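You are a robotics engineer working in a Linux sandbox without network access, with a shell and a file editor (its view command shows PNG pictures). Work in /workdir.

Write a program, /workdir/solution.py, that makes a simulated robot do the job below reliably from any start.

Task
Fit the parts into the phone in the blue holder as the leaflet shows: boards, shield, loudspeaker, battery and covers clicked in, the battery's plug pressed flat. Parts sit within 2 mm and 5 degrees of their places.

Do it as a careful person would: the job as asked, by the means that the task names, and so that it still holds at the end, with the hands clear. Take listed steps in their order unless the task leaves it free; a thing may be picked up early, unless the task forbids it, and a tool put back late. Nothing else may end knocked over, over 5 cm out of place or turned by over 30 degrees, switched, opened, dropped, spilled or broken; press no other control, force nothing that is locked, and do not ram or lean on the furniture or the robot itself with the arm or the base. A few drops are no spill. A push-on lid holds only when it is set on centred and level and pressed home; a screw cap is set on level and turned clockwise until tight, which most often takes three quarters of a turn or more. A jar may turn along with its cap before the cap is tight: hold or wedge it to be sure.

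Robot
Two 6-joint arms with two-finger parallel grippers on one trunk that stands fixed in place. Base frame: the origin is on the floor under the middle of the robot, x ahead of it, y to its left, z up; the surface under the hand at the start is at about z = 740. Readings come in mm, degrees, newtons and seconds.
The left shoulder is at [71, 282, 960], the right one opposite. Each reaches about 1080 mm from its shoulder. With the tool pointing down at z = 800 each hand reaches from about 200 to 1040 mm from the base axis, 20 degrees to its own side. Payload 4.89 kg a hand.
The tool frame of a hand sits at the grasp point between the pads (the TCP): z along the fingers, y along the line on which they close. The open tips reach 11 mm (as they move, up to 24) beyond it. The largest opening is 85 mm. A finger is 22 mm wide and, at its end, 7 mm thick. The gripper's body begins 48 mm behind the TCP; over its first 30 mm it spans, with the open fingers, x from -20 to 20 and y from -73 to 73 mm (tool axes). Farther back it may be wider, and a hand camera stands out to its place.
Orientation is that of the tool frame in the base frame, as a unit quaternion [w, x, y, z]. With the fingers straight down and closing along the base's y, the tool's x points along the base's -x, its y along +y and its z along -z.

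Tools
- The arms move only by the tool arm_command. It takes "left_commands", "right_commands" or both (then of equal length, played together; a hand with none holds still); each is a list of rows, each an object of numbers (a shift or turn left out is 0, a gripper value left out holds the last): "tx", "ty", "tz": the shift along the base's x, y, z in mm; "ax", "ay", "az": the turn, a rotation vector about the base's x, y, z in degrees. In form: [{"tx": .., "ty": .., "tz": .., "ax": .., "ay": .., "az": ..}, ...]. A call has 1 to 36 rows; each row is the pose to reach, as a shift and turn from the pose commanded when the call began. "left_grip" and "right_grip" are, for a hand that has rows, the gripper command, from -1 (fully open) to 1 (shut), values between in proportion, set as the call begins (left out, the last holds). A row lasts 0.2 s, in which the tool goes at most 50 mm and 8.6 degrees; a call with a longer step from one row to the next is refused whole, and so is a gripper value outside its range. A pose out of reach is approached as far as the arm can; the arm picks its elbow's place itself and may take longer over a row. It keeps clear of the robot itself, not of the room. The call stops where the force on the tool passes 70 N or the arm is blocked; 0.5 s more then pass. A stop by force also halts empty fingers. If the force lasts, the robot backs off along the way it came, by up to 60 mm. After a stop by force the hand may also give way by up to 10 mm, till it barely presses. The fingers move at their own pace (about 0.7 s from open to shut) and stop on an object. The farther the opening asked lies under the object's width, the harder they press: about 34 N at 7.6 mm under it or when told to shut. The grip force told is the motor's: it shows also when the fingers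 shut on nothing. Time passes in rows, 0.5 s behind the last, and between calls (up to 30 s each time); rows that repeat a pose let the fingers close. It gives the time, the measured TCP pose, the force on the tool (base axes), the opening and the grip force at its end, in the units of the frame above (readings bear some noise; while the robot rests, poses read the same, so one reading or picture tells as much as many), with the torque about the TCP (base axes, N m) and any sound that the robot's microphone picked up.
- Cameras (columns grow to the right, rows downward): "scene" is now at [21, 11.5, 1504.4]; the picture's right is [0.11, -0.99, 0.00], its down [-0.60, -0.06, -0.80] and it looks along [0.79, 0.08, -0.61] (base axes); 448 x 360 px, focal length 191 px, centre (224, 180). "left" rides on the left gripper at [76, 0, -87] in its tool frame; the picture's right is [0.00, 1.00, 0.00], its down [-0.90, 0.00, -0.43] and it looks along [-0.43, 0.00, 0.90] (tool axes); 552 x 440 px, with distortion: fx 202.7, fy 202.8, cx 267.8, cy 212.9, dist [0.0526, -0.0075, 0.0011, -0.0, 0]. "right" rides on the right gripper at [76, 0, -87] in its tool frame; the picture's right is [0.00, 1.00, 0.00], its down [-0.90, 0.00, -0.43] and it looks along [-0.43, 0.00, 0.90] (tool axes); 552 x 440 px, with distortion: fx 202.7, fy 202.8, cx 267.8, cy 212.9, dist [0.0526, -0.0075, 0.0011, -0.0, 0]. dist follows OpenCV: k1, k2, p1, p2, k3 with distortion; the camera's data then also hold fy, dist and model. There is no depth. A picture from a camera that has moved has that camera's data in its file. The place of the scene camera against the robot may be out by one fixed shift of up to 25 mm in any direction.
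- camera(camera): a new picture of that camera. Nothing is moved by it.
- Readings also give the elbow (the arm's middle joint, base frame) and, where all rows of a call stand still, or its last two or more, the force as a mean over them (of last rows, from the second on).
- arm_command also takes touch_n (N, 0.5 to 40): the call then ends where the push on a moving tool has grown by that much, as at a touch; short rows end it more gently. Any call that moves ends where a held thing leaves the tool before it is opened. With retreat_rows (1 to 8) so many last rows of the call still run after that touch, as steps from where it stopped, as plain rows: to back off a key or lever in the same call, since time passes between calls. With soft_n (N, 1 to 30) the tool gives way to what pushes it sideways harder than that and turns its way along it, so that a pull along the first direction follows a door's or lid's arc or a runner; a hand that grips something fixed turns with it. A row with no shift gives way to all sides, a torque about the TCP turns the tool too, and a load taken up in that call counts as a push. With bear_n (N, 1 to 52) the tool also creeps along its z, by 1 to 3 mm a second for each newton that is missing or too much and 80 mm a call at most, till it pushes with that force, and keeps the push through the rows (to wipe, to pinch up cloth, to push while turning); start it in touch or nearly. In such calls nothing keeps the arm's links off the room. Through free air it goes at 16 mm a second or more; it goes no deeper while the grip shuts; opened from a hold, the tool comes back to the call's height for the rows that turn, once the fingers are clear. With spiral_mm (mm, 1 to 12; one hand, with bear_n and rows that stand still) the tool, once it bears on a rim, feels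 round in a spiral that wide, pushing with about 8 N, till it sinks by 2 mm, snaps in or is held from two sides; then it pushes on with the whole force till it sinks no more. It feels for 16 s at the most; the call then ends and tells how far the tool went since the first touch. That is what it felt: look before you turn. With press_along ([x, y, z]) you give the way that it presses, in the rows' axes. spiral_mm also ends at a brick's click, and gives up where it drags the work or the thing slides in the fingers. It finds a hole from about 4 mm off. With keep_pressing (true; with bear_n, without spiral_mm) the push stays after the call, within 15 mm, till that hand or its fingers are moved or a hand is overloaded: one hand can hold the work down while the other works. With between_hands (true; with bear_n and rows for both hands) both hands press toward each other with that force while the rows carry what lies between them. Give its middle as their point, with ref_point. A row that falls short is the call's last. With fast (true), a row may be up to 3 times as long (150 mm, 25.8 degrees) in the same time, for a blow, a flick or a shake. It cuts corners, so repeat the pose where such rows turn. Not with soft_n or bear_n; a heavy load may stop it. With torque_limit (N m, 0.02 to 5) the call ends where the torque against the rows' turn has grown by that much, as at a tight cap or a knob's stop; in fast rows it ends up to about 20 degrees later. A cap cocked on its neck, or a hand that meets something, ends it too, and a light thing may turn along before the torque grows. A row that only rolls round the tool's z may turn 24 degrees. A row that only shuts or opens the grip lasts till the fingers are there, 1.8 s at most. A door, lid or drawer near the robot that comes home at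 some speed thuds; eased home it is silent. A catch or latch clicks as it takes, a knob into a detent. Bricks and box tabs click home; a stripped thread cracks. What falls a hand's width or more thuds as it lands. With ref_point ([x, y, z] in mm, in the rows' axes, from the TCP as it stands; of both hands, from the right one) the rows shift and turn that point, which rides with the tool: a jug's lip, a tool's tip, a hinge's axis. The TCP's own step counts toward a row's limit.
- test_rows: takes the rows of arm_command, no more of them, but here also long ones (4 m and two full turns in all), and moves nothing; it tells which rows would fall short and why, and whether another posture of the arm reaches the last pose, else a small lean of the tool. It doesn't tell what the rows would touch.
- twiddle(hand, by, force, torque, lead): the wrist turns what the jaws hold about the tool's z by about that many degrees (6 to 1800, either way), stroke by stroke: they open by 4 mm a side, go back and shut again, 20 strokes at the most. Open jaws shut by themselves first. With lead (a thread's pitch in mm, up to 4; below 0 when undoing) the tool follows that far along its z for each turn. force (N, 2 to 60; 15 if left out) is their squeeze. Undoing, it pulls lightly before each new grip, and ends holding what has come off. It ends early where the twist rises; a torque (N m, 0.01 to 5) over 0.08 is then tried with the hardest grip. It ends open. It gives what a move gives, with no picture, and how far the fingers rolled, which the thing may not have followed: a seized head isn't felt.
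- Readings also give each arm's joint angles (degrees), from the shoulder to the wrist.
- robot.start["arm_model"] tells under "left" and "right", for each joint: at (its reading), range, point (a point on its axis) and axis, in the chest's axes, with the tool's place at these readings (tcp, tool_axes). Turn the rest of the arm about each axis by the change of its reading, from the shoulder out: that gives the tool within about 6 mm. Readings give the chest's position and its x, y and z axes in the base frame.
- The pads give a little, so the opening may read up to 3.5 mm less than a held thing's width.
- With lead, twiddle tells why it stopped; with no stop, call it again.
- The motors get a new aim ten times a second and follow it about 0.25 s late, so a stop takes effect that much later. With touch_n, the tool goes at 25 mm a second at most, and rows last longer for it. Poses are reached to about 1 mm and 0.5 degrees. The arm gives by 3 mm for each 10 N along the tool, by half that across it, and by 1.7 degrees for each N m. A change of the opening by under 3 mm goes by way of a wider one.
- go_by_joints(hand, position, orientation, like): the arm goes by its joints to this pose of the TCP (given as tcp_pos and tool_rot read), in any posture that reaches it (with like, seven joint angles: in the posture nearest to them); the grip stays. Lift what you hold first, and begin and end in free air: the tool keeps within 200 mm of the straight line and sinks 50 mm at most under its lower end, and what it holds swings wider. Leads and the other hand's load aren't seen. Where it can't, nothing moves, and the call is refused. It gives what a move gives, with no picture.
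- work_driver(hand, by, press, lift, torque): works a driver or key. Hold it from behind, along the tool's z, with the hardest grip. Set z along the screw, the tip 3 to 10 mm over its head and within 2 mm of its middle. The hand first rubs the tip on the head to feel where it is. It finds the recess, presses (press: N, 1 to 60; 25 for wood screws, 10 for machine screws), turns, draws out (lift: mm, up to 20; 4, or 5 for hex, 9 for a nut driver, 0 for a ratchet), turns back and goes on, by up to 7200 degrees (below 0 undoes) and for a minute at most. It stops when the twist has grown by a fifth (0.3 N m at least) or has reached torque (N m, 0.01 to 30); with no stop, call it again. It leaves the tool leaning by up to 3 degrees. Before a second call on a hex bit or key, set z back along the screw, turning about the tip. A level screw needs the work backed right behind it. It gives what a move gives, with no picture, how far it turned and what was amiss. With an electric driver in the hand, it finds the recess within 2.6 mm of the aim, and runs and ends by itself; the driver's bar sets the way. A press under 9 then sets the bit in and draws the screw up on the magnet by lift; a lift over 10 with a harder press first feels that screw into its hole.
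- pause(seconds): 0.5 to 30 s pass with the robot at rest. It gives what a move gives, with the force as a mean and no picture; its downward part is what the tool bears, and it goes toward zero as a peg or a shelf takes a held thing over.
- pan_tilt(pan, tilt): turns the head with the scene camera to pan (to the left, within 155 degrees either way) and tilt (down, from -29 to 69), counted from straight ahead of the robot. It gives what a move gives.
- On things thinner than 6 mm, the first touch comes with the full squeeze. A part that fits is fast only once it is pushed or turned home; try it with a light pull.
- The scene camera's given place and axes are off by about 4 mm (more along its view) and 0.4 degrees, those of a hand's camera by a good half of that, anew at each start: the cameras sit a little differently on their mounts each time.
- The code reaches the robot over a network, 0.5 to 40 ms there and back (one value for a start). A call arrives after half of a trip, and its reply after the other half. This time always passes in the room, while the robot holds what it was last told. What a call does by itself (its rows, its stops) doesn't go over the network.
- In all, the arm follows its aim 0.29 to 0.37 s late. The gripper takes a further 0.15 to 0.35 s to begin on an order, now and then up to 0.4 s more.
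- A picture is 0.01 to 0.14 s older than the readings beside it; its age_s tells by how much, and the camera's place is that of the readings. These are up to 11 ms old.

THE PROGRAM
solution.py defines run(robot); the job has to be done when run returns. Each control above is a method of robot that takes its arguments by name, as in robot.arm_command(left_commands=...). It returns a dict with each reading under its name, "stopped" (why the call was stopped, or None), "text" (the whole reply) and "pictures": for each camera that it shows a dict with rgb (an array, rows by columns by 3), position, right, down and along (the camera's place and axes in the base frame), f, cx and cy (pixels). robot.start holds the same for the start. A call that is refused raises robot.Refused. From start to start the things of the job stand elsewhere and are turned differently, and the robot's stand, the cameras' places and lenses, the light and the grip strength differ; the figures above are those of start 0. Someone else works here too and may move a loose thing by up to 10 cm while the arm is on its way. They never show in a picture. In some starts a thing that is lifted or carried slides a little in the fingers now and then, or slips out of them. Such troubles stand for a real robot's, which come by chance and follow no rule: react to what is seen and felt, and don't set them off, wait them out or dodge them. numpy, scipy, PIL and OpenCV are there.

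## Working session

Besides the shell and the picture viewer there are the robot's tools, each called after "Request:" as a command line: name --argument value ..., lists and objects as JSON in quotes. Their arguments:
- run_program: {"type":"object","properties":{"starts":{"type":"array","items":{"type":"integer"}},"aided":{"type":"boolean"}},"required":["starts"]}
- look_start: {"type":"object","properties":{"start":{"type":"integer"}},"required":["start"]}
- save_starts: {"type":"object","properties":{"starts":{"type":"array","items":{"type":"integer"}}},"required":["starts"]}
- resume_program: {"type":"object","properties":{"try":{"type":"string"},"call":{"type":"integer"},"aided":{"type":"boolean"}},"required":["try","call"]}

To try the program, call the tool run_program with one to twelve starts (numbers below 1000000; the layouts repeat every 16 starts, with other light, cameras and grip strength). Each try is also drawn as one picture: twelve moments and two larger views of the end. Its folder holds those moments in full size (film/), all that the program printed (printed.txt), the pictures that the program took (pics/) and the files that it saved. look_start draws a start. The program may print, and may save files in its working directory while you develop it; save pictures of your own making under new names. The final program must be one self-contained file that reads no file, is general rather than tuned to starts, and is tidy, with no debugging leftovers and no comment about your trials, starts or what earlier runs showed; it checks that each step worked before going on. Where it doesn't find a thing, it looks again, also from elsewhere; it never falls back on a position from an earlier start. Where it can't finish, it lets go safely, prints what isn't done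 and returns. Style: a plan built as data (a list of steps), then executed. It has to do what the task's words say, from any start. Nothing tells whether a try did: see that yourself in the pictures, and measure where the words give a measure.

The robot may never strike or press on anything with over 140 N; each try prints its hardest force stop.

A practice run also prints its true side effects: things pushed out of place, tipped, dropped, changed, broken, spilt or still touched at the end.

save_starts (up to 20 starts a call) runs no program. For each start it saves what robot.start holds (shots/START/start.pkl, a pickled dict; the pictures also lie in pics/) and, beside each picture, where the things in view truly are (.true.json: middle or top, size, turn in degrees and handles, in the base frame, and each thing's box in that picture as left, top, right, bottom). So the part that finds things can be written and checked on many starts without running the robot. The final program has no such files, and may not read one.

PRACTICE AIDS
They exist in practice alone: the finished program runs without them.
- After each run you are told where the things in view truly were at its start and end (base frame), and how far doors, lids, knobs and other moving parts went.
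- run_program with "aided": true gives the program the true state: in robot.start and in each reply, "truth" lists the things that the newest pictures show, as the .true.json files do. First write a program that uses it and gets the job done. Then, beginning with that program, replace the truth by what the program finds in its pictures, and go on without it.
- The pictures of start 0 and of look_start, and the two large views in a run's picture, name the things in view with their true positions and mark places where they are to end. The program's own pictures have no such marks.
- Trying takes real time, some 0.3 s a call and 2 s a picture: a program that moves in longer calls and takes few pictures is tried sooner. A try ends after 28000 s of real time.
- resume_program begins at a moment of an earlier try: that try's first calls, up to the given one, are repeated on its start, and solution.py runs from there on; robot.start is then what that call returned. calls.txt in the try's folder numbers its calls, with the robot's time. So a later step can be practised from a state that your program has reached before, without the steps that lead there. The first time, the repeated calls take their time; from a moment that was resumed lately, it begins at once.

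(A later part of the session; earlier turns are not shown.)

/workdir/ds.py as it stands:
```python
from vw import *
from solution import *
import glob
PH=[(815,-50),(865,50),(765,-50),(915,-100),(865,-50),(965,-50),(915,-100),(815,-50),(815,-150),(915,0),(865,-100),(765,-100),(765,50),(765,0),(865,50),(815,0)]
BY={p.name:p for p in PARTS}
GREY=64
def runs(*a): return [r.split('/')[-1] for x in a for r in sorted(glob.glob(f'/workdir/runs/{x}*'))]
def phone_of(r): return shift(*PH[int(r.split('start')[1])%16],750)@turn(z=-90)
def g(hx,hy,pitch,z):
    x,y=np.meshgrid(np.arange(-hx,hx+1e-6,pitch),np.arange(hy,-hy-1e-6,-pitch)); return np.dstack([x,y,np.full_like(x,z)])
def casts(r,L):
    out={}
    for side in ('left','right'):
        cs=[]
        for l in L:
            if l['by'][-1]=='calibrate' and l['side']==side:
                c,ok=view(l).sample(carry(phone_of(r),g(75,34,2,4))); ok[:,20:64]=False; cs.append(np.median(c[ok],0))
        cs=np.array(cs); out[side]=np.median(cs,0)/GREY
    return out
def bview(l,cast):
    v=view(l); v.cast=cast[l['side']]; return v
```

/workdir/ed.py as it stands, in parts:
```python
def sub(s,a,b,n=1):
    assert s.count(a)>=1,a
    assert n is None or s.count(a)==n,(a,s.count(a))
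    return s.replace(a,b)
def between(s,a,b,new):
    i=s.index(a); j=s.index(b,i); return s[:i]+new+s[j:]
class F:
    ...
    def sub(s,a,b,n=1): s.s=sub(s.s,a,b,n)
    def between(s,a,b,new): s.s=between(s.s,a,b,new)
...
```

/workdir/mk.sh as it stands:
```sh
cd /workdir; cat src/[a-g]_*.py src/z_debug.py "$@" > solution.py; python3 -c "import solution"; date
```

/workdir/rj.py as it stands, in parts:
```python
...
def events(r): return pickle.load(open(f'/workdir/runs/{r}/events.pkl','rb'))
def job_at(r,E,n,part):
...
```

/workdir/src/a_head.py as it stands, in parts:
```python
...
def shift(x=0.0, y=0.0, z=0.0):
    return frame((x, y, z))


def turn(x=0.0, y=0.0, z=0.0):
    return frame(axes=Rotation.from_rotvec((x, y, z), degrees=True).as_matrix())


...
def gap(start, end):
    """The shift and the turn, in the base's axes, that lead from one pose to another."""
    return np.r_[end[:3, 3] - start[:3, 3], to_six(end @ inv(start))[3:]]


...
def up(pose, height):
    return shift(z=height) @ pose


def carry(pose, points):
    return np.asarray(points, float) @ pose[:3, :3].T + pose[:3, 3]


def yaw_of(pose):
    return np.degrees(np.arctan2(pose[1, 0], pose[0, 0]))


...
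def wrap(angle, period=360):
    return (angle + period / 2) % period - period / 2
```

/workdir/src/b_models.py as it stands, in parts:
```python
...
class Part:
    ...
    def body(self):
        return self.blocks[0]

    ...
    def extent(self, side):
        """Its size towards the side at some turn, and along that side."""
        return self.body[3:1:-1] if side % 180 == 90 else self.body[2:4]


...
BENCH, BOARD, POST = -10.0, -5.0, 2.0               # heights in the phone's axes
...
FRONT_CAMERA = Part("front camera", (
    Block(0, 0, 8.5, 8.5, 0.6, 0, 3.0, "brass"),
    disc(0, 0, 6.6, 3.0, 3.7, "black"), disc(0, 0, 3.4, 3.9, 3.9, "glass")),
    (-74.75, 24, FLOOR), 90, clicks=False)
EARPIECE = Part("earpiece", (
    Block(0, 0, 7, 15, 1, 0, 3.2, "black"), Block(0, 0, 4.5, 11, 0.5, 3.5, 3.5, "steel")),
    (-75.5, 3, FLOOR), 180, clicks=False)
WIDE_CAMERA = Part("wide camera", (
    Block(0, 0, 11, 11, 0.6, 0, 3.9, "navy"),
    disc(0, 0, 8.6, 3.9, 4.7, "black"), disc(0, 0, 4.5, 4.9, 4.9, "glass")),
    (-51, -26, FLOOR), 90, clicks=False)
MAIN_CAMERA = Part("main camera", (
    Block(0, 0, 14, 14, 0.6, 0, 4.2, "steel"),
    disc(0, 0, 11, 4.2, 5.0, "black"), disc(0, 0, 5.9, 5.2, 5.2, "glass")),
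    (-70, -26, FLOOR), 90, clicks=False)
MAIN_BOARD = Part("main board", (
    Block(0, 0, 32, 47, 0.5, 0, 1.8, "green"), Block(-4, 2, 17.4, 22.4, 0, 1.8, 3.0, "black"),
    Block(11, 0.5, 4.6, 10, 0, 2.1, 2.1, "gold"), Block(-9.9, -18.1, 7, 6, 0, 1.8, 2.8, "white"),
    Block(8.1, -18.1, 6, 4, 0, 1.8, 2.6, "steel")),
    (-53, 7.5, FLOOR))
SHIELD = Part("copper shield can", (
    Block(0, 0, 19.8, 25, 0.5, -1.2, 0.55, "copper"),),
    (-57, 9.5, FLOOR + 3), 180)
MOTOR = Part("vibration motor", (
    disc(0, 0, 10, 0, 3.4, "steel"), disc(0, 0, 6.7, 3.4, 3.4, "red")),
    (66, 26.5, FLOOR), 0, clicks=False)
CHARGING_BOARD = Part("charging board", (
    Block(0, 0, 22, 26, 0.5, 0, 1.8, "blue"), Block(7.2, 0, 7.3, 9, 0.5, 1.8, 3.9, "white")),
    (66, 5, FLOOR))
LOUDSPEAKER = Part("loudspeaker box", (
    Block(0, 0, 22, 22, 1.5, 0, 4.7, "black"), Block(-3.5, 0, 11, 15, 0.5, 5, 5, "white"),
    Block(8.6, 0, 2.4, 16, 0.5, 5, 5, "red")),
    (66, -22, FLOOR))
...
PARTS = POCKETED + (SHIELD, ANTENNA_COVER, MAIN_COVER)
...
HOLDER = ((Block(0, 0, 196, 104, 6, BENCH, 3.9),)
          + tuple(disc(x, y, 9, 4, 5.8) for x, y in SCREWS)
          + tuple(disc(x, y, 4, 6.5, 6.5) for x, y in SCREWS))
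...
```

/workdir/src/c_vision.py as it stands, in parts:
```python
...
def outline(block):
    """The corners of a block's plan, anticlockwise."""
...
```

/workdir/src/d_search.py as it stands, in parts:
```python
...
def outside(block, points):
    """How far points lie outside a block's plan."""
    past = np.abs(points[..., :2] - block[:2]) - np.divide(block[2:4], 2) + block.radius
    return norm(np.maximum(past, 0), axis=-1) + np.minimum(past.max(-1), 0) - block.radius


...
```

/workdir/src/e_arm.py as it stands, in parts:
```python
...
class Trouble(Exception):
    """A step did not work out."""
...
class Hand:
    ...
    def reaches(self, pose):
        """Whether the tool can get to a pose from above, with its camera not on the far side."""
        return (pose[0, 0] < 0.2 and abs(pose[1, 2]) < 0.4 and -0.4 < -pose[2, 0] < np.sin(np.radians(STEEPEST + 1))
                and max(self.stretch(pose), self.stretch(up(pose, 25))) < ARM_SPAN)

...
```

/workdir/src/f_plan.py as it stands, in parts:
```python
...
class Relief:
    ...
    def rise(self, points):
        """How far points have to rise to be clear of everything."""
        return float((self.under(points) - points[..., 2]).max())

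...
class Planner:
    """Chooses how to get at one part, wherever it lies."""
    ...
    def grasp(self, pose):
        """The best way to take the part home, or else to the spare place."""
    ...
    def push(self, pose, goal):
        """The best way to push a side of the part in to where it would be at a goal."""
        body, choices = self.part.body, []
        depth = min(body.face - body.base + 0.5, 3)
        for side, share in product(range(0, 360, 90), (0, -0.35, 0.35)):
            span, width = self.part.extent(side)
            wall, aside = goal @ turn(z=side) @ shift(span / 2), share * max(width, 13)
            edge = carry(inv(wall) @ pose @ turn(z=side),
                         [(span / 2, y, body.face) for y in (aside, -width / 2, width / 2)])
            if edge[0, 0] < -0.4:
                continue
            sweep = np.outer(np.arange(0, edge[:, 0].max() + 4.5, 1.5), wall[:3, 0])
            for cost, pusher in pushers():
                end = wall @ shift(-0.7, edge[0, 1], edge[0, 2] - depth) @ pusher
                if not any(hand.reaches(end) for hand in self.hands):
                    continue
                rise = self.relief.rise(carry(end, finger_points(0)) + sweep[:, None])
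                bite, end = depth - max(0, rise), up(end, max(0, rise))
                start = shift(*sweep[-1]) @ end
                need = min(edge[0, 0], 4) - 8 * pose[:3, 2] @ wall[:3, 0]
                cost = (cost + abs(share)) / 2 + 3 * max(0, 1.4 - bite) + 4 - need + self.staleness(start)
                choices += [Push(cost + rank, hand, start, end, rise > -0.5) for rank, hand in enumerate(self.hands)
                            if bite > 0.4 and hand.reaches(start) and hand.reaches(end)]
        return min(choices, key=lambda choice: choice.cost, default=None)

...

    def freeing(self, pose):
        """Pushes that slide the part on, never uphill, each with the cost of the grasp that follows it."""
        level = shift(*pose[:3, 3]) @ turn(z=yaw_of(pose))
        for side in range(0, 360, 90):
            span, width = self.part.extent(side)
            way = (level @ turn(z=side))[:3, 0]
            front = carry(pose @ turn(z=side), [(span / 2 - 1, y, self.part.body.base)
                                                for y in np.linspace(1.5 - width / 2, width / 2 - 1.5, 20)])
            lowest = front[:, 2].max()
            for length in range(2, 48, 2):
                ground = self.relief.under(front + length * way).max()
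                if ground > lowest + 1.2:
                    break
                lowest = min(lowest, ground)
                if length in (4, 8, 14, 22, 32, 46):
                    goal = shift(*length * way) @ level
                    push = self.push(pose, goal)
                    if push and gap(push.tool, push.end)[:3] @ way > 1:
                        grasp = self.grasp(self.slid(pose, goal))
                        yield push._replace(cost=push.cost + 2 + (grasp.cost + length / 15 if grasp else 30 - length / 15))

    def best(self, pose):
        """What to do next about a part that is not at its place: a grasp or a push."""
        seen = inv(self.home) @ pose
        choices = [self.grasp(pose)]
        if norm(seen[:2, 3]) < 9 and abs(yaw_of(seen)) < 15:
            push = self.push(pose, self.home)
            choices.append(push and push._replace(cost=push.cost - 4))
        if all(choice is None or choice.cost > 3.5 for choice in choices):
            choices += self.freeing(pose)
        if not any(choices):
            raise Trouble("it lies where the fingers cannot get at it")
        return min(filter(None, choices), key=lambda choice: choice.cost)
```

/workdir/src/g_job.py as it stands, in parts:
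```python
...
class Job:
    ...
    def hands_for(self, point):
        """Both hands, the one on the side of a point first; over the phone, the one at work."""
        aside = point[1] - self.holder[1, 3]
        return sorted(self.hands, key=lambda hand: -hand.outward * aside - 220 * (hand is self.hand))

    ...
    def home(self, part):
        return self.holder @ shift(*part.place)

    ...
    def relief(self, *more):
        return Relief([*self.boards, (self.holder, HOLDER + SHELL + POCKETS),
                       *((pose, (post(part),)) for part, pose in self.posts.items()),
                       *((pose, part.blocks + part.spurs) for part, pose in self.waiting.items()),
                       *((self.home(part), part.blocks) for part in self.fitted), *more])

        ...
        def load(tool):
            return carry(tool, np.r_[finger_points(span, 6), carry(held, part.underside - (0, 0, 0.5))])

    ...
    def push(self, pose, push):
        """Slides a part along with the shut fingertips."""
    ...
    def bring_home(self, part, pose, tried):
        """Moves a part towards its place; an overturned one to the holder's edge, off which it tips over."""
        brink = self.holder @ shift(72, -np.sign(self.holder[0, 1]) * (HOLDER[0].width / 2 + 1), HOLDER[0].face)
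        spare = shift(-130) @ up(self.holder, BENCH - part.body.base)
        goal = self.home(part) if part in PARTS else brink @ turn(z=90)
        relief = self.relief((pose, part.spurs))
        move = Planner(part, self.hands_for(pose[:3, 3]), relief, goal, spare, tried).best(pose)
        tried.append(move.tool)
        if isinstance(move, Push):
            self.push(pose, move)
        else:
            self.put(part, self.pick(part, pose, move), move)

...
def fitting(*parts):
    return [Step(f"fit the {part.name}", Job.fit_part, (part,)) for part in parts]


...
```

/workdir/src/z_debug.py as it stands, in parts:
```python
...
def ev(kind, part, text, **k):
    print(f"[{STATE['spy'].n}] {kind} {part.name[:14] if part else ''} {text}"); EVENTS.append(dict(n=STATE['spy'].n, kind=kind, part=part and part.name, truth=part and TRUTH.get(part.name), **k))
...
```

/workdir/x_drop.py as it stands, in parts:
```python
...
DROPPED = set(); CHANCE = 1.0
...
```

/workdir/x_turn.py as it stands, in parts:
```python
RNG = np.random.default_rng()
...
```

View /workdir/runs/025_start26/film.png

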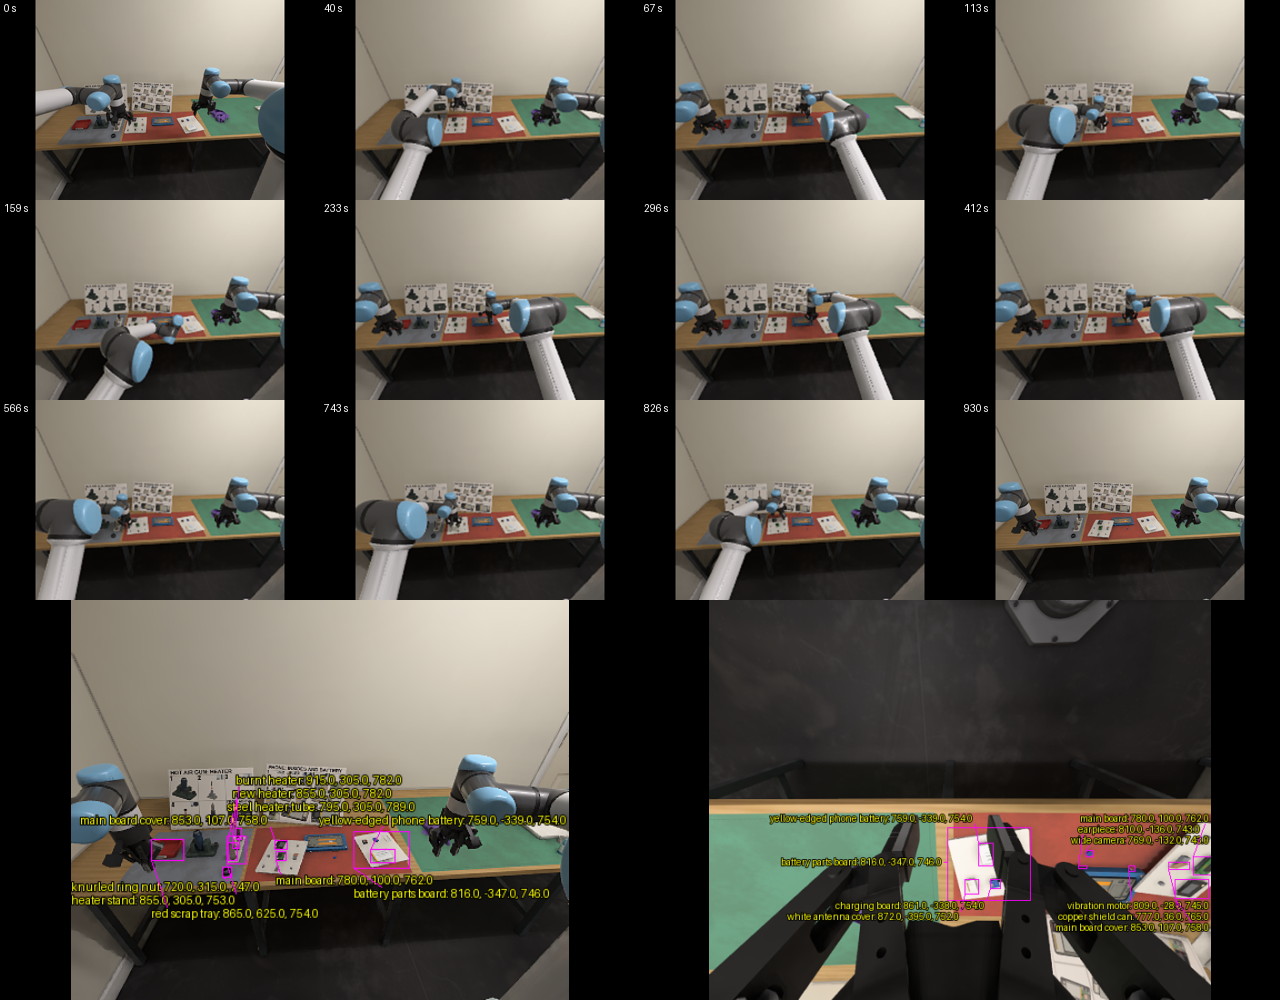

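```bash
cd /workdir && grep -a -v '^$' runs/025_start26/printed.txt | sed -n '1,75p' | cut -c1-170; echo; echo == 18;  grep -a -v '^$' runs/025_start18/printed.txt | sed -n '1,24p' | cut -c1-170
```

```text
[28] CALIB  left [ 865. -100.  750.] -90.2 tilt 0 blur 0.99 cast [1.68 1.65 1.55]
[54] CALIB  right [ 865.  -100.2  750. ] -90.0 tilt 0 blur 1.12 cast [1.3  1.24 1.1 ]
[54] PARTS  12 boards [('[841.  140.5 745. ] 178.3 tilt 0', 200, 180), ('[ 816.3 -346.8  745. ] 11.0 tilt 0', 200, 181)] wrong []
[60] SEE front camera 0.34 u2 [767.2  84.8 752. ] -96.2 tilt 0 T[768, 85, 754] -88 tilt 0 [752, 756]
[60] GRASP front camera left lean 0 head -6 cost 0.0 grounded False span 8.5 home
[70] HELD front camera [ 0.49  0.   -0.  ] w 8.7 F 22.1 T[767, 86, 766] -97 tilt 2 [764, 768]
[72] SUNK front camera 0.44 match 1.63
[81] TURN front camera ('u', 'ledge', 30, 0.5) -> e [ -3.   0. -10.]
[85] SEE front camera 0.55 u2 [ 809.5 -168.   739.6] -179.3 tilt 13 T[809, -170, 744] 0 tilt 90 [740, 748]
[85] PUSH front camera left lean 42 head 1 cost 6.3 grounded True way [  0.55 -48.     0.  ]
[96] SEE front camera 0.54 u2 [ 810.  -168.6  738.8] -179.7 tilt 11 T[809, -170, 744] 0 tilt 90 [740, 748]
[96] PUSH front camera left lean 42 head 0 cost 17.1 grounded True way [-0.04  9.    0.  ]
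[109] SEE front camera 0.56 u2 [ 809.7 -167.3  739.8] -179.1 tilt 18 T[809, -170, 744] 0 tilt 90 [740, 748]
[109] PUSH front camera right lean 0 head 91 cost 6.1 grounded True way [  0.75 -47.99   0.  ]
[128] SEE front camera 0.61 u2 [ 808.5 -170.4  740. ] -177.9 tilt 0 T[809, -170, 744] 1 tilt 90 [740, 748]
[128] PUSH front camera right lean 0 head -88 cost 6.2 grounded True way [  1.79 -49.47   0.  ]
[140] SEE front camera 0.65 u2 [ 808.6 -170.6  740. ] -177.7 tilt 0 T[809, -170, 744] 2 tilt 90 [740, 748]
[140] PUSH front camera right lean 0 head -88 cost 8.1 grounded True way [-1.43 35.97  0.  ]
[151] SEE front camera 0.64 u2 [ 808.7 -170.6  740. ] -177.4 tilt 0 T[809, -170, 744] 2 tilt 90 [740, 748]
[151] GRASP front camera right lean -12 head 3 cost 8.4 grounded True span 8.5 home
[160] HELD front camera [0.08 0.   0.02] w 8.2 F 9.4 T[810, -171, 768] -91 tilt 90 [764, 772]
[162] SUNK front camera 1.00 match 2.19
[168] TURN front camera ('e', 'ledge', 45, -1) -> b [-10.   0. -12.]
[172] SEE front camera 0.62 u2 [ 803.7 -170.2  740. ] -114.8 tilt 0 T[804, -170, 742] 156 tilt 180 [740, 744]
[172] PUSH front camera right lean 0 head 65 cost 31.6 grounded False way [ 5.04 10.89  0.  ]
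[183] SEE front camera 0.55 u2 [ 806.3 -163.2  740. ] -114.0 tilt 0 T[807, -163, 742] 155 tilt 180 [740, 744]
[183] PUSH front camera right lean 42 head -24 cost 32.6 grounded True way [3.05 6.85 0.  ]
[194] SEE front camera 0.52 u2 [ 806.2 -163.5  740. ] -113.7 tilt 0 T[807, -163, 742] 155 tilt 180 [740, 744]
[194] PUSH front camera right lean 0 head 66 cost 34.9 grounded False way [3.01 6.87 0.  ]
[205] SEE front camera 0.52 u2 [ 806.4 -158.2  740. ] -113.1 tilt 0 T[807, -158, 742] 156 tilt 180 [740, 744]
[205] PUSH front camera right lean 0 head 67 cost 34.9 grounded False way [2.94 6.9  0.  ]
[218] SEE front camera 0.53 u2 [ 806.5 -154.   740. ] -114.3 tilt 0 T[807, -154, 742] 157 tilt 180 [740, 744]
[218] PUSH front camera right lean 42 head -24 cost 32.6 grounded True way [3.08 6.84 0.  ]
[229] SEE front camera 0.52 u2 [ 806.5 -153.9  740. ] -111.7 tilt 0 T[807, -154, 742] 157 tilt 180 [740, 744]
[229] PUSH front camera right lean 0 head 68 cost 34.9 grounded False way [2.77 6.97 0.  ]
[241] SEE front camera 0.53 u2 [ 806.3 -149.7  740. ] -111.6 tilt 0 T[807, -149, 742] 159 tilt 180 [740, 744]
[241] PUSH front camera right lean 42 head -22 cost 35.6 grounded True way [2.76 6.97 0.  ]
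[254] SEE front camera 0.54 u2 [ 806.4 -149.6  740. ] -109.7 tilt 0 T[807, -149, 742] 159 tilt 180 [740, 744]
trouble it lies where the fingers cannot get at it
[255] STUCK front camera T[807, -149, 742] 159 tilt 180 [740, 744]
[261] SEE earpiece 0.50 u2 [770.9 205.  752. ] -96.3 tilt 0 T[771, 205, 754] -97 tilt 0 [752, 756]
[261] GRASP earpiece left lean 0 head -6 cost 0.0 grounded False span 7 home
[271] HELD earpiece [-0.01 -0.   -0.  ] w 6.8 F 8.7 T[771, 205, 754] -97 tilt 0 [752, 756]
[273] SUNK earpiece 0.07 match 0.88
[279] TURN earpiece ('u', 'ledge', 30, 0.5) -> u [-41. 340.   0.]
[283] SEE earpiece -0.18 u2 [768.6 205.  752. ] -102.8 tilt 0 T[771, 205, 754] -97 tilt 0 [752, 756]
[283] GRASP earpiece left lean 12 head -13 cost 0.6 grounded False span 7 home
trouble the fingers did not close on it
[296] SEE earpiece -0.15 u2 [768.1 206.1 752. ] -95.6 tilt 0 T[771, 205, 754] -97 tilt 0 [752, 756]
[296] GRASP earpiece left lean 2 head -6 cost 0.1 grounded True span 7 home
[303] HELD earpiece [ 0.19 -0.   -0.01] w 6.1 F 6.6 T[771, 205, 754] -97 tilt 0 [752, 756]
   # 304 ['stopped in row 6 (left hand): the held thing left the tool']
trouble stopped in row 6 (left hand): the held thing left the tool
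[309] SEE earpiece -0.19 u2 [779.4 208.2 752. ] -86.6 tilt 0 T[771, 205, 754] -97 tilt 0 [752, 756]
[309] GRASP earpiece left lean -2 head 3 cost 0.3 grounded True span 7 home
trouble the fingers did not close on it
[323] SEE earpiece -0.16 u2 [776.2 207.8 757.4] -84.9 tilt 0 T[771, 205, 754] -97 tilt 0 [752, 756]
[323] GRASP earpiece left lean 6 head 5 cost 0.3 grounded False span 7 home
trouble the fingers did not close on it
[333] STUCK earpiece T[771, 205, 754] -97 tilt 0 [752, 756]
[338] SEE wide camera 0.45 u2 [822.6 185.4 752. ] -93.8 tilt 0 T[831, 203, 755] -100 tilt 0 [752, 757]
[338] GRASP wide camera left lean 2 head -4 cost 0.1 grounded True span 11 home
[347] HELD wide camera [-0.56  0.    0.02] w 10.9 F 11.7 T[831, 203, 755] -100 tilt 0 [752, 757]
[349] SUNK wide camera 1.39 match 1.83
[366] TURN wide camera ('u', 'ledge', 0, 1) -> u [ 19. 303.   1.]
[370] SEE wide camera -0.07 u2 [818.3 187.4 745. ] -83.5 tilt 0 T[831, 203, 755] -100 tilt 0 [752, 757]
[370] GRASP wide camera left lean -6 head 7 cost 0.8 grounded True span 11 home
trouble the fingers did not close on it
[383] SEE wide camera -0.09 u2 [818.5 187.9 745. ] -82.1 tilt 0 T[831, 203, 755] -100 tilt 0 [752, 757]
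[383] GRASP wide camera left lean 6 head -82 cost 1.2 grounded True span 11 home
trouble the fingers did not close on it
[397] SEE wide camera -0.08 u2 [818.4 187.6 745. ] -83.0 tilt 0 T[831, 203, 755] -100 tilt 0 [752, 757]
[397] GRASP wide camera left lean 16 head -83 cost 1.7 grounded True span 11 home
trouble the fingers did not close on it
[410] SEE wide camera -0.09 u2 [818.8 188.1 745. ] -83.1 tilt 0 T[831, 203, 755] -100 tilt 0 [752, 757]

== 18
[28] CALIB  left [764.9 -50.1 750. ] -90.0 tilt 0 blur 0.90 cast [1.37 1.3  1.13]
[54] CALIB  right [764.9 -50.2 750. ] -89.8 tilt 0 blur 0.75 cast [1.21 1.14 0.95]
[54] PARTS  12 boards [('[733.1 178.4 745. ] 26.6 tilt 0', 199, 180), ('[ 781.1 -266.6  745. ] 12.4 tilt 0', 200, 180)] wrong []
[60] SEE front camera 0.24 u2 [694.3  94.5 752. ] -58.9 tilt 0 T[695, 95, 754] -60 tilt 0 [752, 756]
[60] GRASP front camera left lean 0 head 31 cost 0.1 grounded False span 8.5 home
[70] HELD front camera [ 0.08 -0.    0.  ] w 8.8 F 9.6 T[695, 95, 766] -58 tilt 1 [764, 768]
[72] SUNK front camera 0.25 match 1.00
[82] TURN front camera ('u', 'ledge', 30, 0.5) -> u [-1.  0.  3.]
[86] SEE front camera -0.26 u2 [ 717.4 -108.8  773.1] -100.5 tilt 26 T[712, -120, 757] 1 tilt 30 [753, 760]
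[86] GRASP front camera left lean -19 head -16 cost 2.7 grounded False span 8.5 home
trouble the fingers did not close on it
[97] SEE front camera -0.28 u2 [ 719.9 -109.2  768.7] -89.9 tilt 29 T[712, -120, 757] 1 tilt 30 [753, 760]
[97] GRASP front camera left lean -13 head -0 cost 1.0 grounded False span 8.5 home
trouble the fingers did not close on it
[108] SEE front camera -0.32 u2 [ 719.1 -109.2  769.8] -93.9 tilt 31 T[712, -120, 757] 1 tilt 30 [753, 760]
[108] GRASP front camera left lean -8 head -5 cost 2.5 grounded False span 8.5 home
trouble the fingers did not close on it
[119] SEE front camera -0.30 u2 [ 716.  -109.5  774.3] -89.1 tilt 31 T[712, -120, 757] 1 tilt 30 [753, 760]
[119] GRASP front camera left lean -9 head 1 cost 1.3 grounded False span 8.5 home
trouble the fingers did not close on it
[126] STUCK front camera T[712, -120, 757] 1 tilt 30 [753, 760]
[130] SEE earpiece 0.49 u2 [641.2 201.9 752. ] -69.2 tilt 0 T[641, 202, 754] -69 tilt 0 [752, 756]
[130] GRASP earpiece left lean 0 head 21 cost 0.1 grounded False span 7 home
[137] HELD earpiece [-1.01  0.    0.  ] w 6.6 F 31.4 T[641, 202, 767] -70 tilt 0 [765, 769]
```

```bash
cd /workdir && cat calls.py | head -30; python3 calls.py 025_start26 86-93; python3 calls.py 025_start26 116-124; python3 calls.py 025_start26 131-136;  python3 calls.py 025_start26 186-190
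```

```text
import pickle,sys,numpy as np
C=pickle.load(open(f'/workdir/runs/{sys.argv[1]}/calls.pkl','rb')); a,b=map(int,sys.argv[2].split('-'))
for n,name,k,r in C:
    if a<=n<=b:
        if name!='arm_command': print(n,name); continue
        s='left' if 'left_commands' in k else 'right'; rows=k[s+'_commands']
        print(n,len(rows),[round(v,1) for v in rows[-1].values()],{a:(round(85*(1-b)/2,1) if 'grip' in a else b) for a,b in k.items() if 'commands' not in a},r['clock'],r[s+'_tcp_pos'],r[s+'_wrist_force'],r[s+'_grip_width'],r[s+'_gripper_force'],(r['stopped'] or '')[:70],r.get('heard',''))
86 8 [-11.0, 14.8, -19.3, 0.1, -28.0, 0.7] {'left_grip': 0.0} 149.2 [795.1, -154.4, 784.5] [-0.1, -0.3, -1.0] 0.0 24.6  
87 3 [0.0, -0.1, -8.0, -0.0, -0.0, -0.0] {} 150.6 [795.0, -155.1, 776.9] [-1.0, -0.6, 1.0] 0.0 24.8  
88 10 [0.0, 0.0, -7.0, -0.0, 0.0, 0.0] {'touch_n': 2.0} 153.3 [796.3, -155.4, 770.8] [-0.3, 0.0, -0.3] 0.0 25.2  
89 36 [0.3, -25.0, 0.0, -0.0, 0.0, 0.0] {'touch_n': 4} 158.9 [795.4, -171.2, 770.1] [-0.1, -0.5, 0.0] 0.0 24.8 stopped in row 26 (left hand): the force on the tool changed by as muc 
90 5 [-0.0, 1.5, 9.0, -0.0, 0.0, 0.0] {} 160.6 [795.6, -170.1, 779.1] [0.0, 0.0, -0.5] 0.0 25.4  
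91 camera
92 2 [0.0, 0.0, 19.9, -0.0, 0.0, 0.0] {} 161.7 [796.5, -170.1, 798.6] [0.3, -0.3, -0.2] 0.0 25.0  
93 10 [11.8, 69.7, 8.4, -0.2, 40.0, -0.6] {'left_grip': 43.5} 164.4 [806.4, -99.4, 807.1] [-1.5, 0.4, 0.5] 43.0 0.1  
116 3 [0.2, 0.2, 0.1, 0.0, 0.0, 0.0] {} 209.9 [802.0, -152.0, 777.1] [0.1, 0.1, -0.3] 0.0 19.1  
117 3 [0.3, 0.3, -0.0, 0.0, 0.0, 0.0] {} 211.2 [801.8, -151.1, 777.1] [0.1, -0.1, -0.7] 0.0 19.5  
118 3 [0.3, 0.1, -0.0, 0.0, 0.0, 0.0] {} 212.6 [802.9, -151.4, 777.2] [0.9, 0.6, 0.3] 0.0 19.7  
119 3 [0.1, 0.2, -0.0, -0.0, 0.0, -0.0] {} 213.9 [802.8, -150.8, 777.3] [-0.6, 0.7, -0.3] 0.0 19.7  
120 10 [0.0, 0.0, -7.0, 0.0, 0.0, 0.0] {'touch_n': 2.0} 216.6 [802.4, -150.2, 771.5] [0.1, -0.1, 0.4] 0.0 19.6 stopped in row 10 (right hand): the force on the tool changed by as mu 
121 36 [0.4, -25.0, 0.0, 0.0, 0.0, 0.0] {'touch_n': 4} 219.0 [802.0, -154.8, 771.2] [0.2, 0.5, 0.0] 0.0 19.3 stopped in row 9 (right hand): the force on the tool changed by as muc 
122 5 [-0.0, 1.5, 9.0, 0.0, 0.0, 0.0] {} 220.7 [803.3, -153.2, 780.1] [0.8, -0.1, 0.3] 0.0 19.8  
123 camera
124 2 [0.0, 0.0, 16.6, 0.0, 0.0, 0.0] {} 221.8 [803.5, -153.3, 796.4] [-0.1, -0.9, -1.1] 0.0 19.3  
131 10 [0.0, 0.0, -7.0, 0.0, -0.0, -0.0] {'touch_n': 2.0} 236.5 [803.0, -152.4, 772.1] [-0.4, 0.2, 0.4] 0.0 23.0 stopped in row 9 (right hand): the force on the tool changed by as muc 
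132 36 [0.9, -25.1, 0.0, 0.0, -0.0, -0.0] {'touch_n': 4} 244.4 [804.4, -177.6, 772.7] [-1.0, -0.9, 0.2] 0.0 22.4  
133 35 [0.9, -24.4, 0.0, 0.0, 0.0, -0.0] {'touch_n': 4} 252.2 [804.3, -201.6, 773.0] [-0.2, 0.3, 0.8] 0.0 22.9  
134 5 [-0.1, 1.5, 9.0, 0.0, -0.0, -0.0] {} 253.9 [804.8, -200.5, 781.5] [0.4, -0.4, -0.2] 0.0 22.8  
135 camera
136 2 [0.0, 0.0, 16.0, 0.0, -0.0, -0.0] {} 255.0 [804.7, -201.0, 797.8] [-0.7, 0.8, -1.3] 0.0 23.4  
186 10 [0.0, 0.0, -7.0, -0.0, -0.0, -0.0] {'touch_n': 2.0} 340.9 [788.7, -171.2, 767.4] [-0.4, -0.5, 0.9] 0.1 25.9  
187 11 [3.1, 6.9, 0.0, -0.0, -0.0, -0.0] {'touch_n': 4} 343.8 [791.0, -165.3, 767.5] [0.1, -0.7, -0.5] 0.1 26.0  
188 5 [-0.6, -1.4, 9.0, 0.0, -0.0, -0.0] {} 345.5 [790.8, -166.0, 775.6] [-0.8, -0.1, -0.5] 0.1 25.6  
189 camera
190 3 [0.0, 0.0, 22.4, -0.0, -0.0, -0.0] {} 346.8 [790.9, -165.3, 798.3] [-0.4, -0.5, -0.4] 0.1 25.1  
```

```bash
cd /workdir && cat ed.py rj.py | head -70; cat x_flip.py; python3 - <<'E'
import pickle,glob,numpy as np
for f in sorted(glob.glob('runs/025_*/events.pkl')):
    for e in pickle.load(open(f,'rb')):
        if e['kind']=='TURN' and e['how'][1]=='ledge' and e['d'][2]<-5: print(e['part'][:5],e['how'],e['to'],e['d'].round(),e['truth']['yaw'])
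E
```

```text
def sub(s,a,b,n=1):
    assert s.count(a)>=1,a
    assert n is None or s.count(a)==n,(a,s.count(a))
    return s.replace(a,b)
def between(s,a,b,new):
    i=s.index(a); j=s.index(b,i); return s[:i]+new+s[j:]
class F:
    def __init__(s,n): import glob; s.n=glob.glob(f'/workdir/src/{n}_*.py')[0] if len(n)==1 else n
    def __enter__(s): s.s=open(s.n).read(); return s
    def sub(s,a,b,n=1): s.s=sub(s.s,a,b,n)
    def between(s,a,b,new): s.s=between(s.s,a,b,new)
    def __exit__(s,t,*a):
        if t is None: open(s.n,'w').write(s.s)
from ds import *
import time,io,contextlib
from multiprocessing import Pool
def events(r): return pickle.load(open(f'/workdir/runs/{r}/events.pkl','rb'))
def job_at(r,E,n,part):
    s=int(r.split('start')[1])
    class R: start=pickle.load(open(f'/workdir/shots/{s%32}/start.pkl','rb')); n=0
    S.STATE['spy']=R
    j=Job(R); j.holder=[e['phone'] for e in E if e['kind']=='CALIB'][-1]; pe=[e for e in E if e['kind']=='PARTS'][0]
    j.boards=[(p,tuple(Block(*x) for x in b)) for p,b in pe.get('boards',pe.get('stands')) if b[0][2]>100]
    j.posts={BY[k]:v for k,v in pe['loose'].items()}
    j.fitted=[BY[e['part']] for e in E if e['kind']=='PRESS' and e['ok'] and e['n']<n]
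    begun={e['part'] for e in E if e['n']<=n and e['part']}|{part.name}
    j.waiting={p:v for p,v in j.posts.items() if p.name not in begun}
    return j
def sees(r):
    L=[l for l in load(r) if l['by'][-1]=='inspect']; E=events(r)
    for e in E:
        if e['kind']=='SEE': yield e,[l for l in L if l['n']<=e['n']][-e['views']:],E

FLIPPED = {}
_bring = Job.bring_home
def bring_home(j, part, pose, tried):
    if part in PARTS and not part.clicks and part not in FLIPPED:
        FLIPPED[part] = 1
        brink = j.holder @ shift(72, -53, 3.9)
        move = Planner(part, j.hands_for(pose[:3, 3]), j.relief(), brink, brink, []).best(pose)
        j.put(part, j.pick(part, pose, move), move); ev('DROP', part, 'brink'); j.last_seen = None
        raise Trouble('flipped')
    if part is BATTERY and FLIPPED.get(part, 0) < 4:
        FLIPPED[part] = FLIPPED.get(part, 0) + 1
        move = Planner(part, j.hands_for(pose[:3, 3]), j.relief(), j.posts[part], j.posts[part], []).grasp(pose)
        ev('GRASP', part, 'again lean 0 head 0 span 84'); j.put(part, j.pick(part, pose, move), move); return
    _bring(j, part, pose, tried)
Job.bring_home = bring_home
PLAN = [s for s in PLAN if s.action.__name__ not in ('fit_part', 'press_plug') or s.arguments and (not s.arguments[0].clicks or s.arguments[0] is BATTERY)]
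_fit_part = Job.fit_part
ATTEMPTS = 12
def fit_part(j, part):
    n = STATE['n0'] = STATE['spy'].n
    try: _fit_part(j, part); ev('DONE', part, f"calls {STATE['spy'].n - n} {tr(part)}", ok=True)
    except Exception as e:
        ev('DONE', part, f"FAILED {e} calls {STATE['spy'].n - n} {tr(part)}", ok=False)
        if not isinstance(e, Trouble): print(traceback.format_exc())
        j.let_go()
Job.fit_part = fit_part
_find = Job.find
def find(j, part, doubts):
    if STATE['spy'].n - STATE['n0'] > 280: raise Trouble('budget')
    return _find(j, part, doubts)
Job.find = find
PLAN = [Step(s.words, getattr(Job, s.action.__name__), s.arguments) for s in PLAN]
main  ('e', 'ledge', 0, 1) e [-4.  2. -7.] 0.0
main  ('b', 'ledge', 0, 1) b [-10.   0. -11.] 177.0
main  ('b', 'ledge', 0, 1) b [-10.   0. -11.] 177.0
main  ('u', 'ledge', 0, 1) u [-15.   0. -11.] -86.0
main  ('u', 'ledge', 30, -0.7) u [-17.   0. -11.] -86.0
main  ('e', 'ledge', 30, -0.7) e [-4.  7. -7.] -91.0
vibra ('u', 'ledge', 30, -0.7) e [-4.  0. -9.] 93.0
front ('u', 'ledge', 30, 0.5) e [ -3.   1. -10.] 180.0
earpi ('u', 'ledge', 0, 1) e [-11.  13. -11.] 30.0
wide  ('u', 'ledge', 0, 2.2) u [-37.  12. -11.] -137.0
wide  ('u', 'ledge', 0, 1) u [-36.   3. -11.] 174.0
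wide  ('u', 'ledge', 0, 1) u [-30.  -0. -11.] 180.0
wide  ('u', 'ledge', 0, 1) u [-24.  -0. -11.] 180.0
wide  ('u', 'ledge', 30, 0.5) e [-3.  2. -9.] -91.0
main  ('u', 'ledge', 0, 1) u [-12.  -5. -11.] -94.0
main  ('u', 'ledge', 0, 1) b [-22.   7. -11.] 161.0
main  ('b', 'ledge', 45, -1) b [-16.  -1. -11.] -108.0
main  ('b', 'ledge', 0, 2.2) u [-29.  -7. -11.] -179.0
main  ('u', 'ledge', 30, -0.7) e [-10.  -1.  -7.] -91.0
main  ('e', 'ledge', 30, 0.5) b [-13.  -5. -11.] -85.0
main  ('b', 'ledge', 45, -1) b [-13.   7. -11.] -30.0
vibra ('u', 'ledge', 0, 1) b [-21.   2. -12.] 120.0
vibra ('b', 'ledge', 30, -0.7) u [-14.   1. -12.] -31.0
vibra ('u', 'ledge', 0, 2.2) b [-12.  -0. -12.] 126.0
vibra ('b', 'ledge', 0, 1) u [-15.  -1. -12.] 80.0
vibra ('u', 'ledge', 0, 1) u [-20.  -0. -12.] -146.0
vibra ('u', 'ledge', 30, 0.5) b [-14.  -0. -12.] -127.0
vibra ('b', 'ledge', 0, 1) u [-22.   1. -12.] -43.0
front ('u', 'ledge', 30, 0.5) e [ -3.   0. -10.] 0.0
front ('e', 'ledge', 45, -1) b [-10.   0. -12.] 156.0
```

```bash
cd /workdir && export OMP_NUM_THREADS=1 OPENBLAS_NUM_THREADS=1 && sh mk.sh && cat ds.py | head -20 && cat > d39.py <<'E'
from rj import *
def one(a):
    r,seed=a; rng=np.random.default_rng(seed); E=events(r)
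    part=[FRONT_CAMERA,EARPIECE,WIDE_CAMERA,MAIN_CAMERA,SHIELD,CHARGING_BOARD,LOUDSPEAKER][seed%7]
    n=[e['n'] for e in E if e['part']==part.name][0]
    with contextlib.redirect_stdout(io.StringIO()):
        j=job_at(r,E,n,part); rel=j.relief()
        while 1:
            pose=j.holder@shift(rng.uniform(-125,125),rng.uniform(-80,80),BENCH-part.body.base)@turn(z=rng.uniform(-45,45))
            c=carry(inv(j.holder)@pose,np.insert(outline(part.body),2,0,1))
            if 0<outside(HOLDER[0],c).min()<10 and rel.rise(carry(pose,part.underside))<0.5: break
        p0=pose; tried=[]; t=time.time()
        spare=shift(-130)@up(j.holder,BENCH-part.body.base)
        for k in range(10):
            try: m=Planner(part,j.hands_for(pose[:3,3]),rel,j.home(part),spare,tried).best(pose)
            except Trouble: k=-1; break
            tried.append(m.tool)
            if isinstance(m,Grasp): break
            way=gap(m.tool,m.end)[:3]; yaw=np.degrees(np.arctan2(way[1],way[0]))
            d=wrap(yaw-yaw_of(pose),90); new=shift(*way*(1-(4+abs(np.sin(np.radians(d)))*part.body.width/2)/norm(way)))@pose@turn(z=d)
            pose=new
        else: k=-2
    return r,part.name,k,(inv(j.holder)@p0)[:2,3].round(),round(yaw_of(inv(j.holder)@p0)),time.time()-t
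if __name__=='__main__':
    jobs=[(r,7*i+k+100*q) for q,r in enumerate(['024_start65','024_start66','024_start67','024_start69','024_start71']) for i in range(3) for k in range(7)]
    with Pool(2) as p: R=p.map(one,jobs)
    import collections
    print(sorted(collections.Counter(x[2] for x in R).items()), np.mean([x[5] for x in R]))
    for x in R:
        if x[2]<0: print(x[0][-2:],x[1][:8],*x[2:5])
E
time python3 d39.py
```

```text
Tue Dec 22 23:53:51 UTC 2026
from vw import *
from solution import *
import glob
PH=[(815,-50),(865,50),(765,-50),(915,-100),(865,-50),(965,-50),(915,-100),(815,-50),(815,-150),(915,0),(865,-100),(765,-100),(765,50),(765,0),(865,50),(815,0)]
BY={p.name:p for p in PARTS}
GREY=64
def runs(*a): return [r.split('/')[-1] for x in a for r in sorted(glob.glob(f'/workdir/runs/{x}*'))]
def phone_of(r): return shift(*PH[int(r.split('start')[1])%16],750)@turn(z=-90)
def g(hx,hy,pitch,z):
    x,y=np.meshgrid(np.arange(-hx,hx+1e-6,pitch),np.arange(hy,-hy-1e-6,-pitch)); return np.dstack([x,y,np.full_like(x,z)])
def casts(r,L):
    out={}
    for side in ('left','right'):
        cs=[]
        for l in L:
            if l['by'][-1]=='calibrate' and l['side']==side:
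                c,ok=view(l).sample(carry(phone_of(r),g(75,34,2,4))); ok[:,20:64]=False; cs.append(np.median(c[ok],0))
        cs=np.array(cs); out[side]=np.median(cs,0)/GREY
    return out
def bview(l,cast):
[(-1, 26), (0, 64), (1, 14), (2, 1)] 0.3510821955544608
65 earpiece -1 [-114.   11.] -32
65 wide cam -1 [-106.   37.] 16
66 front ca -1 [-35. -60.] -29
67 front ca -1 [-108.   -4.] -43
67 earpiece -1 [-110.  -36.] 42
67 main cam -1 [-45.  63.] -35
67 earpiece -1 [107.  10.] -35
67 earpiece -1 [-73. -61.] 21
67 main cam -1 [ 13. -65.] -27
69 front ca -1 [107.  62.] 21
69 earpiece -1 [105.  31.] -4
69 main cam -1 [15. 64.] -11
69 front ca -1 [103.  -7.] 0
69 earpiece -1 [109.  19.] -36
69 wide cam -1 [ 29. -59.] -17
69 main cam -1 [-50. -62.] -17
69 charging -1 [17. 75.] 39
69 front ca -1 [71. 61.] -16
69 earpiece -1 [  4. -62.] 27
69 charging -1 [-50.  70.] 21
71 earpiece -1 [110. -42.] -32
71 main cam -1 [-108.   34.] -38
71 front ca -1 [-104.    1.] 25
71 wide cam -1 [ 23. -63.] 34
71 earpiece -1 [-48. -62.] -42
71 wide cam -1 [58. 63.] 38
real	0m19.709s
user	0m37.414s
sys	0m0.179s
```

```bash
cd /workdir && export OMP_NUM_THREADS=1 OPENBLAS_NUM_THREADS=1 && python3 - <<'E'
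from ed import *
with F('f') as f:
    f.between('''    def freeing(self, pose):''','''            span, width = self.part.extent(side)
            way =''','''    def freeing(self, pose, twist):
        """Pushes that twist the part and slide it on, never uphill, each with the cost of the grasp that follows."""
        level = shift(*pose[:3, 3]) @ turn(z=yaw_of(pose) + twist)
        for side in range(0, 360, 90):
''')
    f.sub('''                        yield push._replace(cost=push.cost + 2 + (grasp.cost + length / 15 if grasp else 30 - length / 15))
''','''                        then = grasp.cost + length / 15 if grasp else 30 - length / 15
                        yield push._replace(cost=push.cost + 2 + abs(twist) / 20 + then)
''')
    f.sub('''            choices += self.freeing(pose)
''','''            choices += [*self.freeing(pose, 0), *self.freeing(pose, -wrap(yaw_of(seen), 90))]
''')
E
sh mk.sh; time python3 d39.py
```

```text
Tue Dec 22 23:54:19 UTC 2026
[(-1, 3), (0, 63), (1, 28), (2, 10), (3, 1)] 0.6799822739192418
67 front ca -1 [-108.   -4.] -43
69 front ca -1 [103.  -7.] 0
69 charging -1 [-50.  70.] 21
real	0m40.105s
user	1m11.682s
sys	0m0.120s
```

```bash
cd /workdir && cat x_drop.py; cat sm.py
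```

```text
import random
DROPPED = set(); CHANCE = 1.0
_put, _play = Job.put, Hand.play
def put(j, part, held, grasp):
    if part not in DROPPED and random.random() < CHANCE: STATE['drop'] = (part, grasp.grip.span)
    DROPPED.add(part)
    return _put(j, part, held, grasp)
def play(h, poses, opening=None, **o):
    if 'drop' not in STATE: return _play(h, poses, opening, **o)
    part, span = STATE.pop('drop'); k = random.randrange(0, max(1, len(poses) - 4))
    if k: _play(h, poses[:k])
    ev('DROP', part, f'row {k} of {len(poses)}')
    _play(h, poses[k:k + 5], min(85, span + 4))
    raise Trouble('dropped')
Job.put, Hand.play = put, play
_fit_part = Job.fit_part
ATTEMPTS = 12
def fit_part(j, part):
    n = STATE['n0'] = STATE['spy'].n
    try: _fit_part(j, part); ev('DONE', part, f"calls {STATE['spy'].n - n} {tr(part)}", ok=True)
    except Exception as e:
        ev('DONE', part, f"FAILED {e} calls {STATE['spy'].n - n} {tr(part)}", ok=False)
        if not isinstance(e, Trouble): print(traceback.format_exc())
        j.let_go()
Job.fit_part = fit_part
_find = Job.find
def find(j, part, doubts):
    if STATE['spy'].n - STATE['n0'] > 280: raise Trouble('budget')
    return _find(j, part, doubts)
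Job.find = find
PLAN = [Step(s.words, getattr(Job, s.action.__name__), s.arguments) for s in PLAN]
import pickle,sys,glob,re,collections
tot=collections.Counter()
for r in sorted(sum((glob.glob(f'runs/{a}*') for a in sys.argv[1:]),[])):
    E=pickle.load(open(r+'/events.pkl','rb')); print('==',r); seq='';land=None;n0=None;dropped=False
    for e in E:
        k=e['kind']
        if k=='DROP': seq='';dropped=True;land=None;n0=e['n'];continue
        if dropped and land is None and k in('SEE','DONE'): land=e['truth']
        seq+={'SEE':'s','GRASP':'G','PUSH':'U','HELD':'h','PRESS':'P' if e.get('ok') else 'p','TURN':'T'}.get(k,'')
        if k=='DONE':
            t=e['truth']; seq=re.sub(r's{4,}',lambda m:f's{len(m[0])}',seq)
            tot[e['ok']]+=1
            if seq not in('sGhsP',) or not e['ok']: print(f"{n0}-{e['n']} {e['part'][:14]:14} land {land and land['centre']} t{land and land['tilt']} {seq} {'' if e['ok'] else 'FAILED t%s'%t['tilt']}".replace('.0',''))
            seq='';dropped=False
print(tot)
```

```bash
cd /workdir && python3 - <<'E'
from ed import *
with F('g') as f:
    f.sub('''        brink = self.holder @ shift(72, -np.sign(self.holder[0, 1]) * (HOLDER[0].width / 2 + 1), HOLDER[0].face)
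''','''        outward = -np.sign(self.holder[0, 1]) * (HOLDER[0].width / 2 + max(1, part.body.length / 7))
        brink = self.holder @ shift(72, outward, HOLDER[0].face) @ turn(z=90)
''')
    f.sub("else brink @ turn(z=90)\n","else brink\n")
s=open('x_drop.py').read()
s=between(s,'import random','_fit_part = ','''DROPPED = set(); RNG = np.random.default_rng()
_put = Job.put
def put(j, part, held, grasp):
    if part in DROPPED or part not in PARTS: return _put(j, part, held, grasp)
    DROPPED.add(part); rel = j.relief(); n = 0
    while n < 20000:
        n += 1
        pose = j.holder @ shift(RNG.uniform(-135, 135), RNG.uniform(-85, 85), BENCH - part.body.base) @ turn(z=RNG.uniform(-45, 45) + yaw_of(inv(j.holder) @ grasp.goal))
        c = carry(inv(j.holder) @ pose, np.insert(outline(part.body), 2, 0, 1))
        if 1.5 < outside(HOLDER[0], c).min() < 8 and rel.rise(carry(pose, part.underside)) < 0.5 and j.hand.reaches(up(pose, 14) @ inv(held)): break
    _put(j, part, held, grasp._replace(goal=pose)); ev('DROP', part, 'wall')
    raise Trouble('dropped')
Job.put = put
PLAN = PLAN[:4] + fitting(FRONT_CAMERA, EARPIECE, WIDE_CAMERA, MAIN_CAMERA, MAIN_BOARD, SHIELD, MOTOR, CHARGING_BOARD)
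''')
open('x_wall.py','w').write(s)
E
sh mk.sh x_wall.py
```

```text
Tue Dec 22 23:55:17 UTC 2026
```

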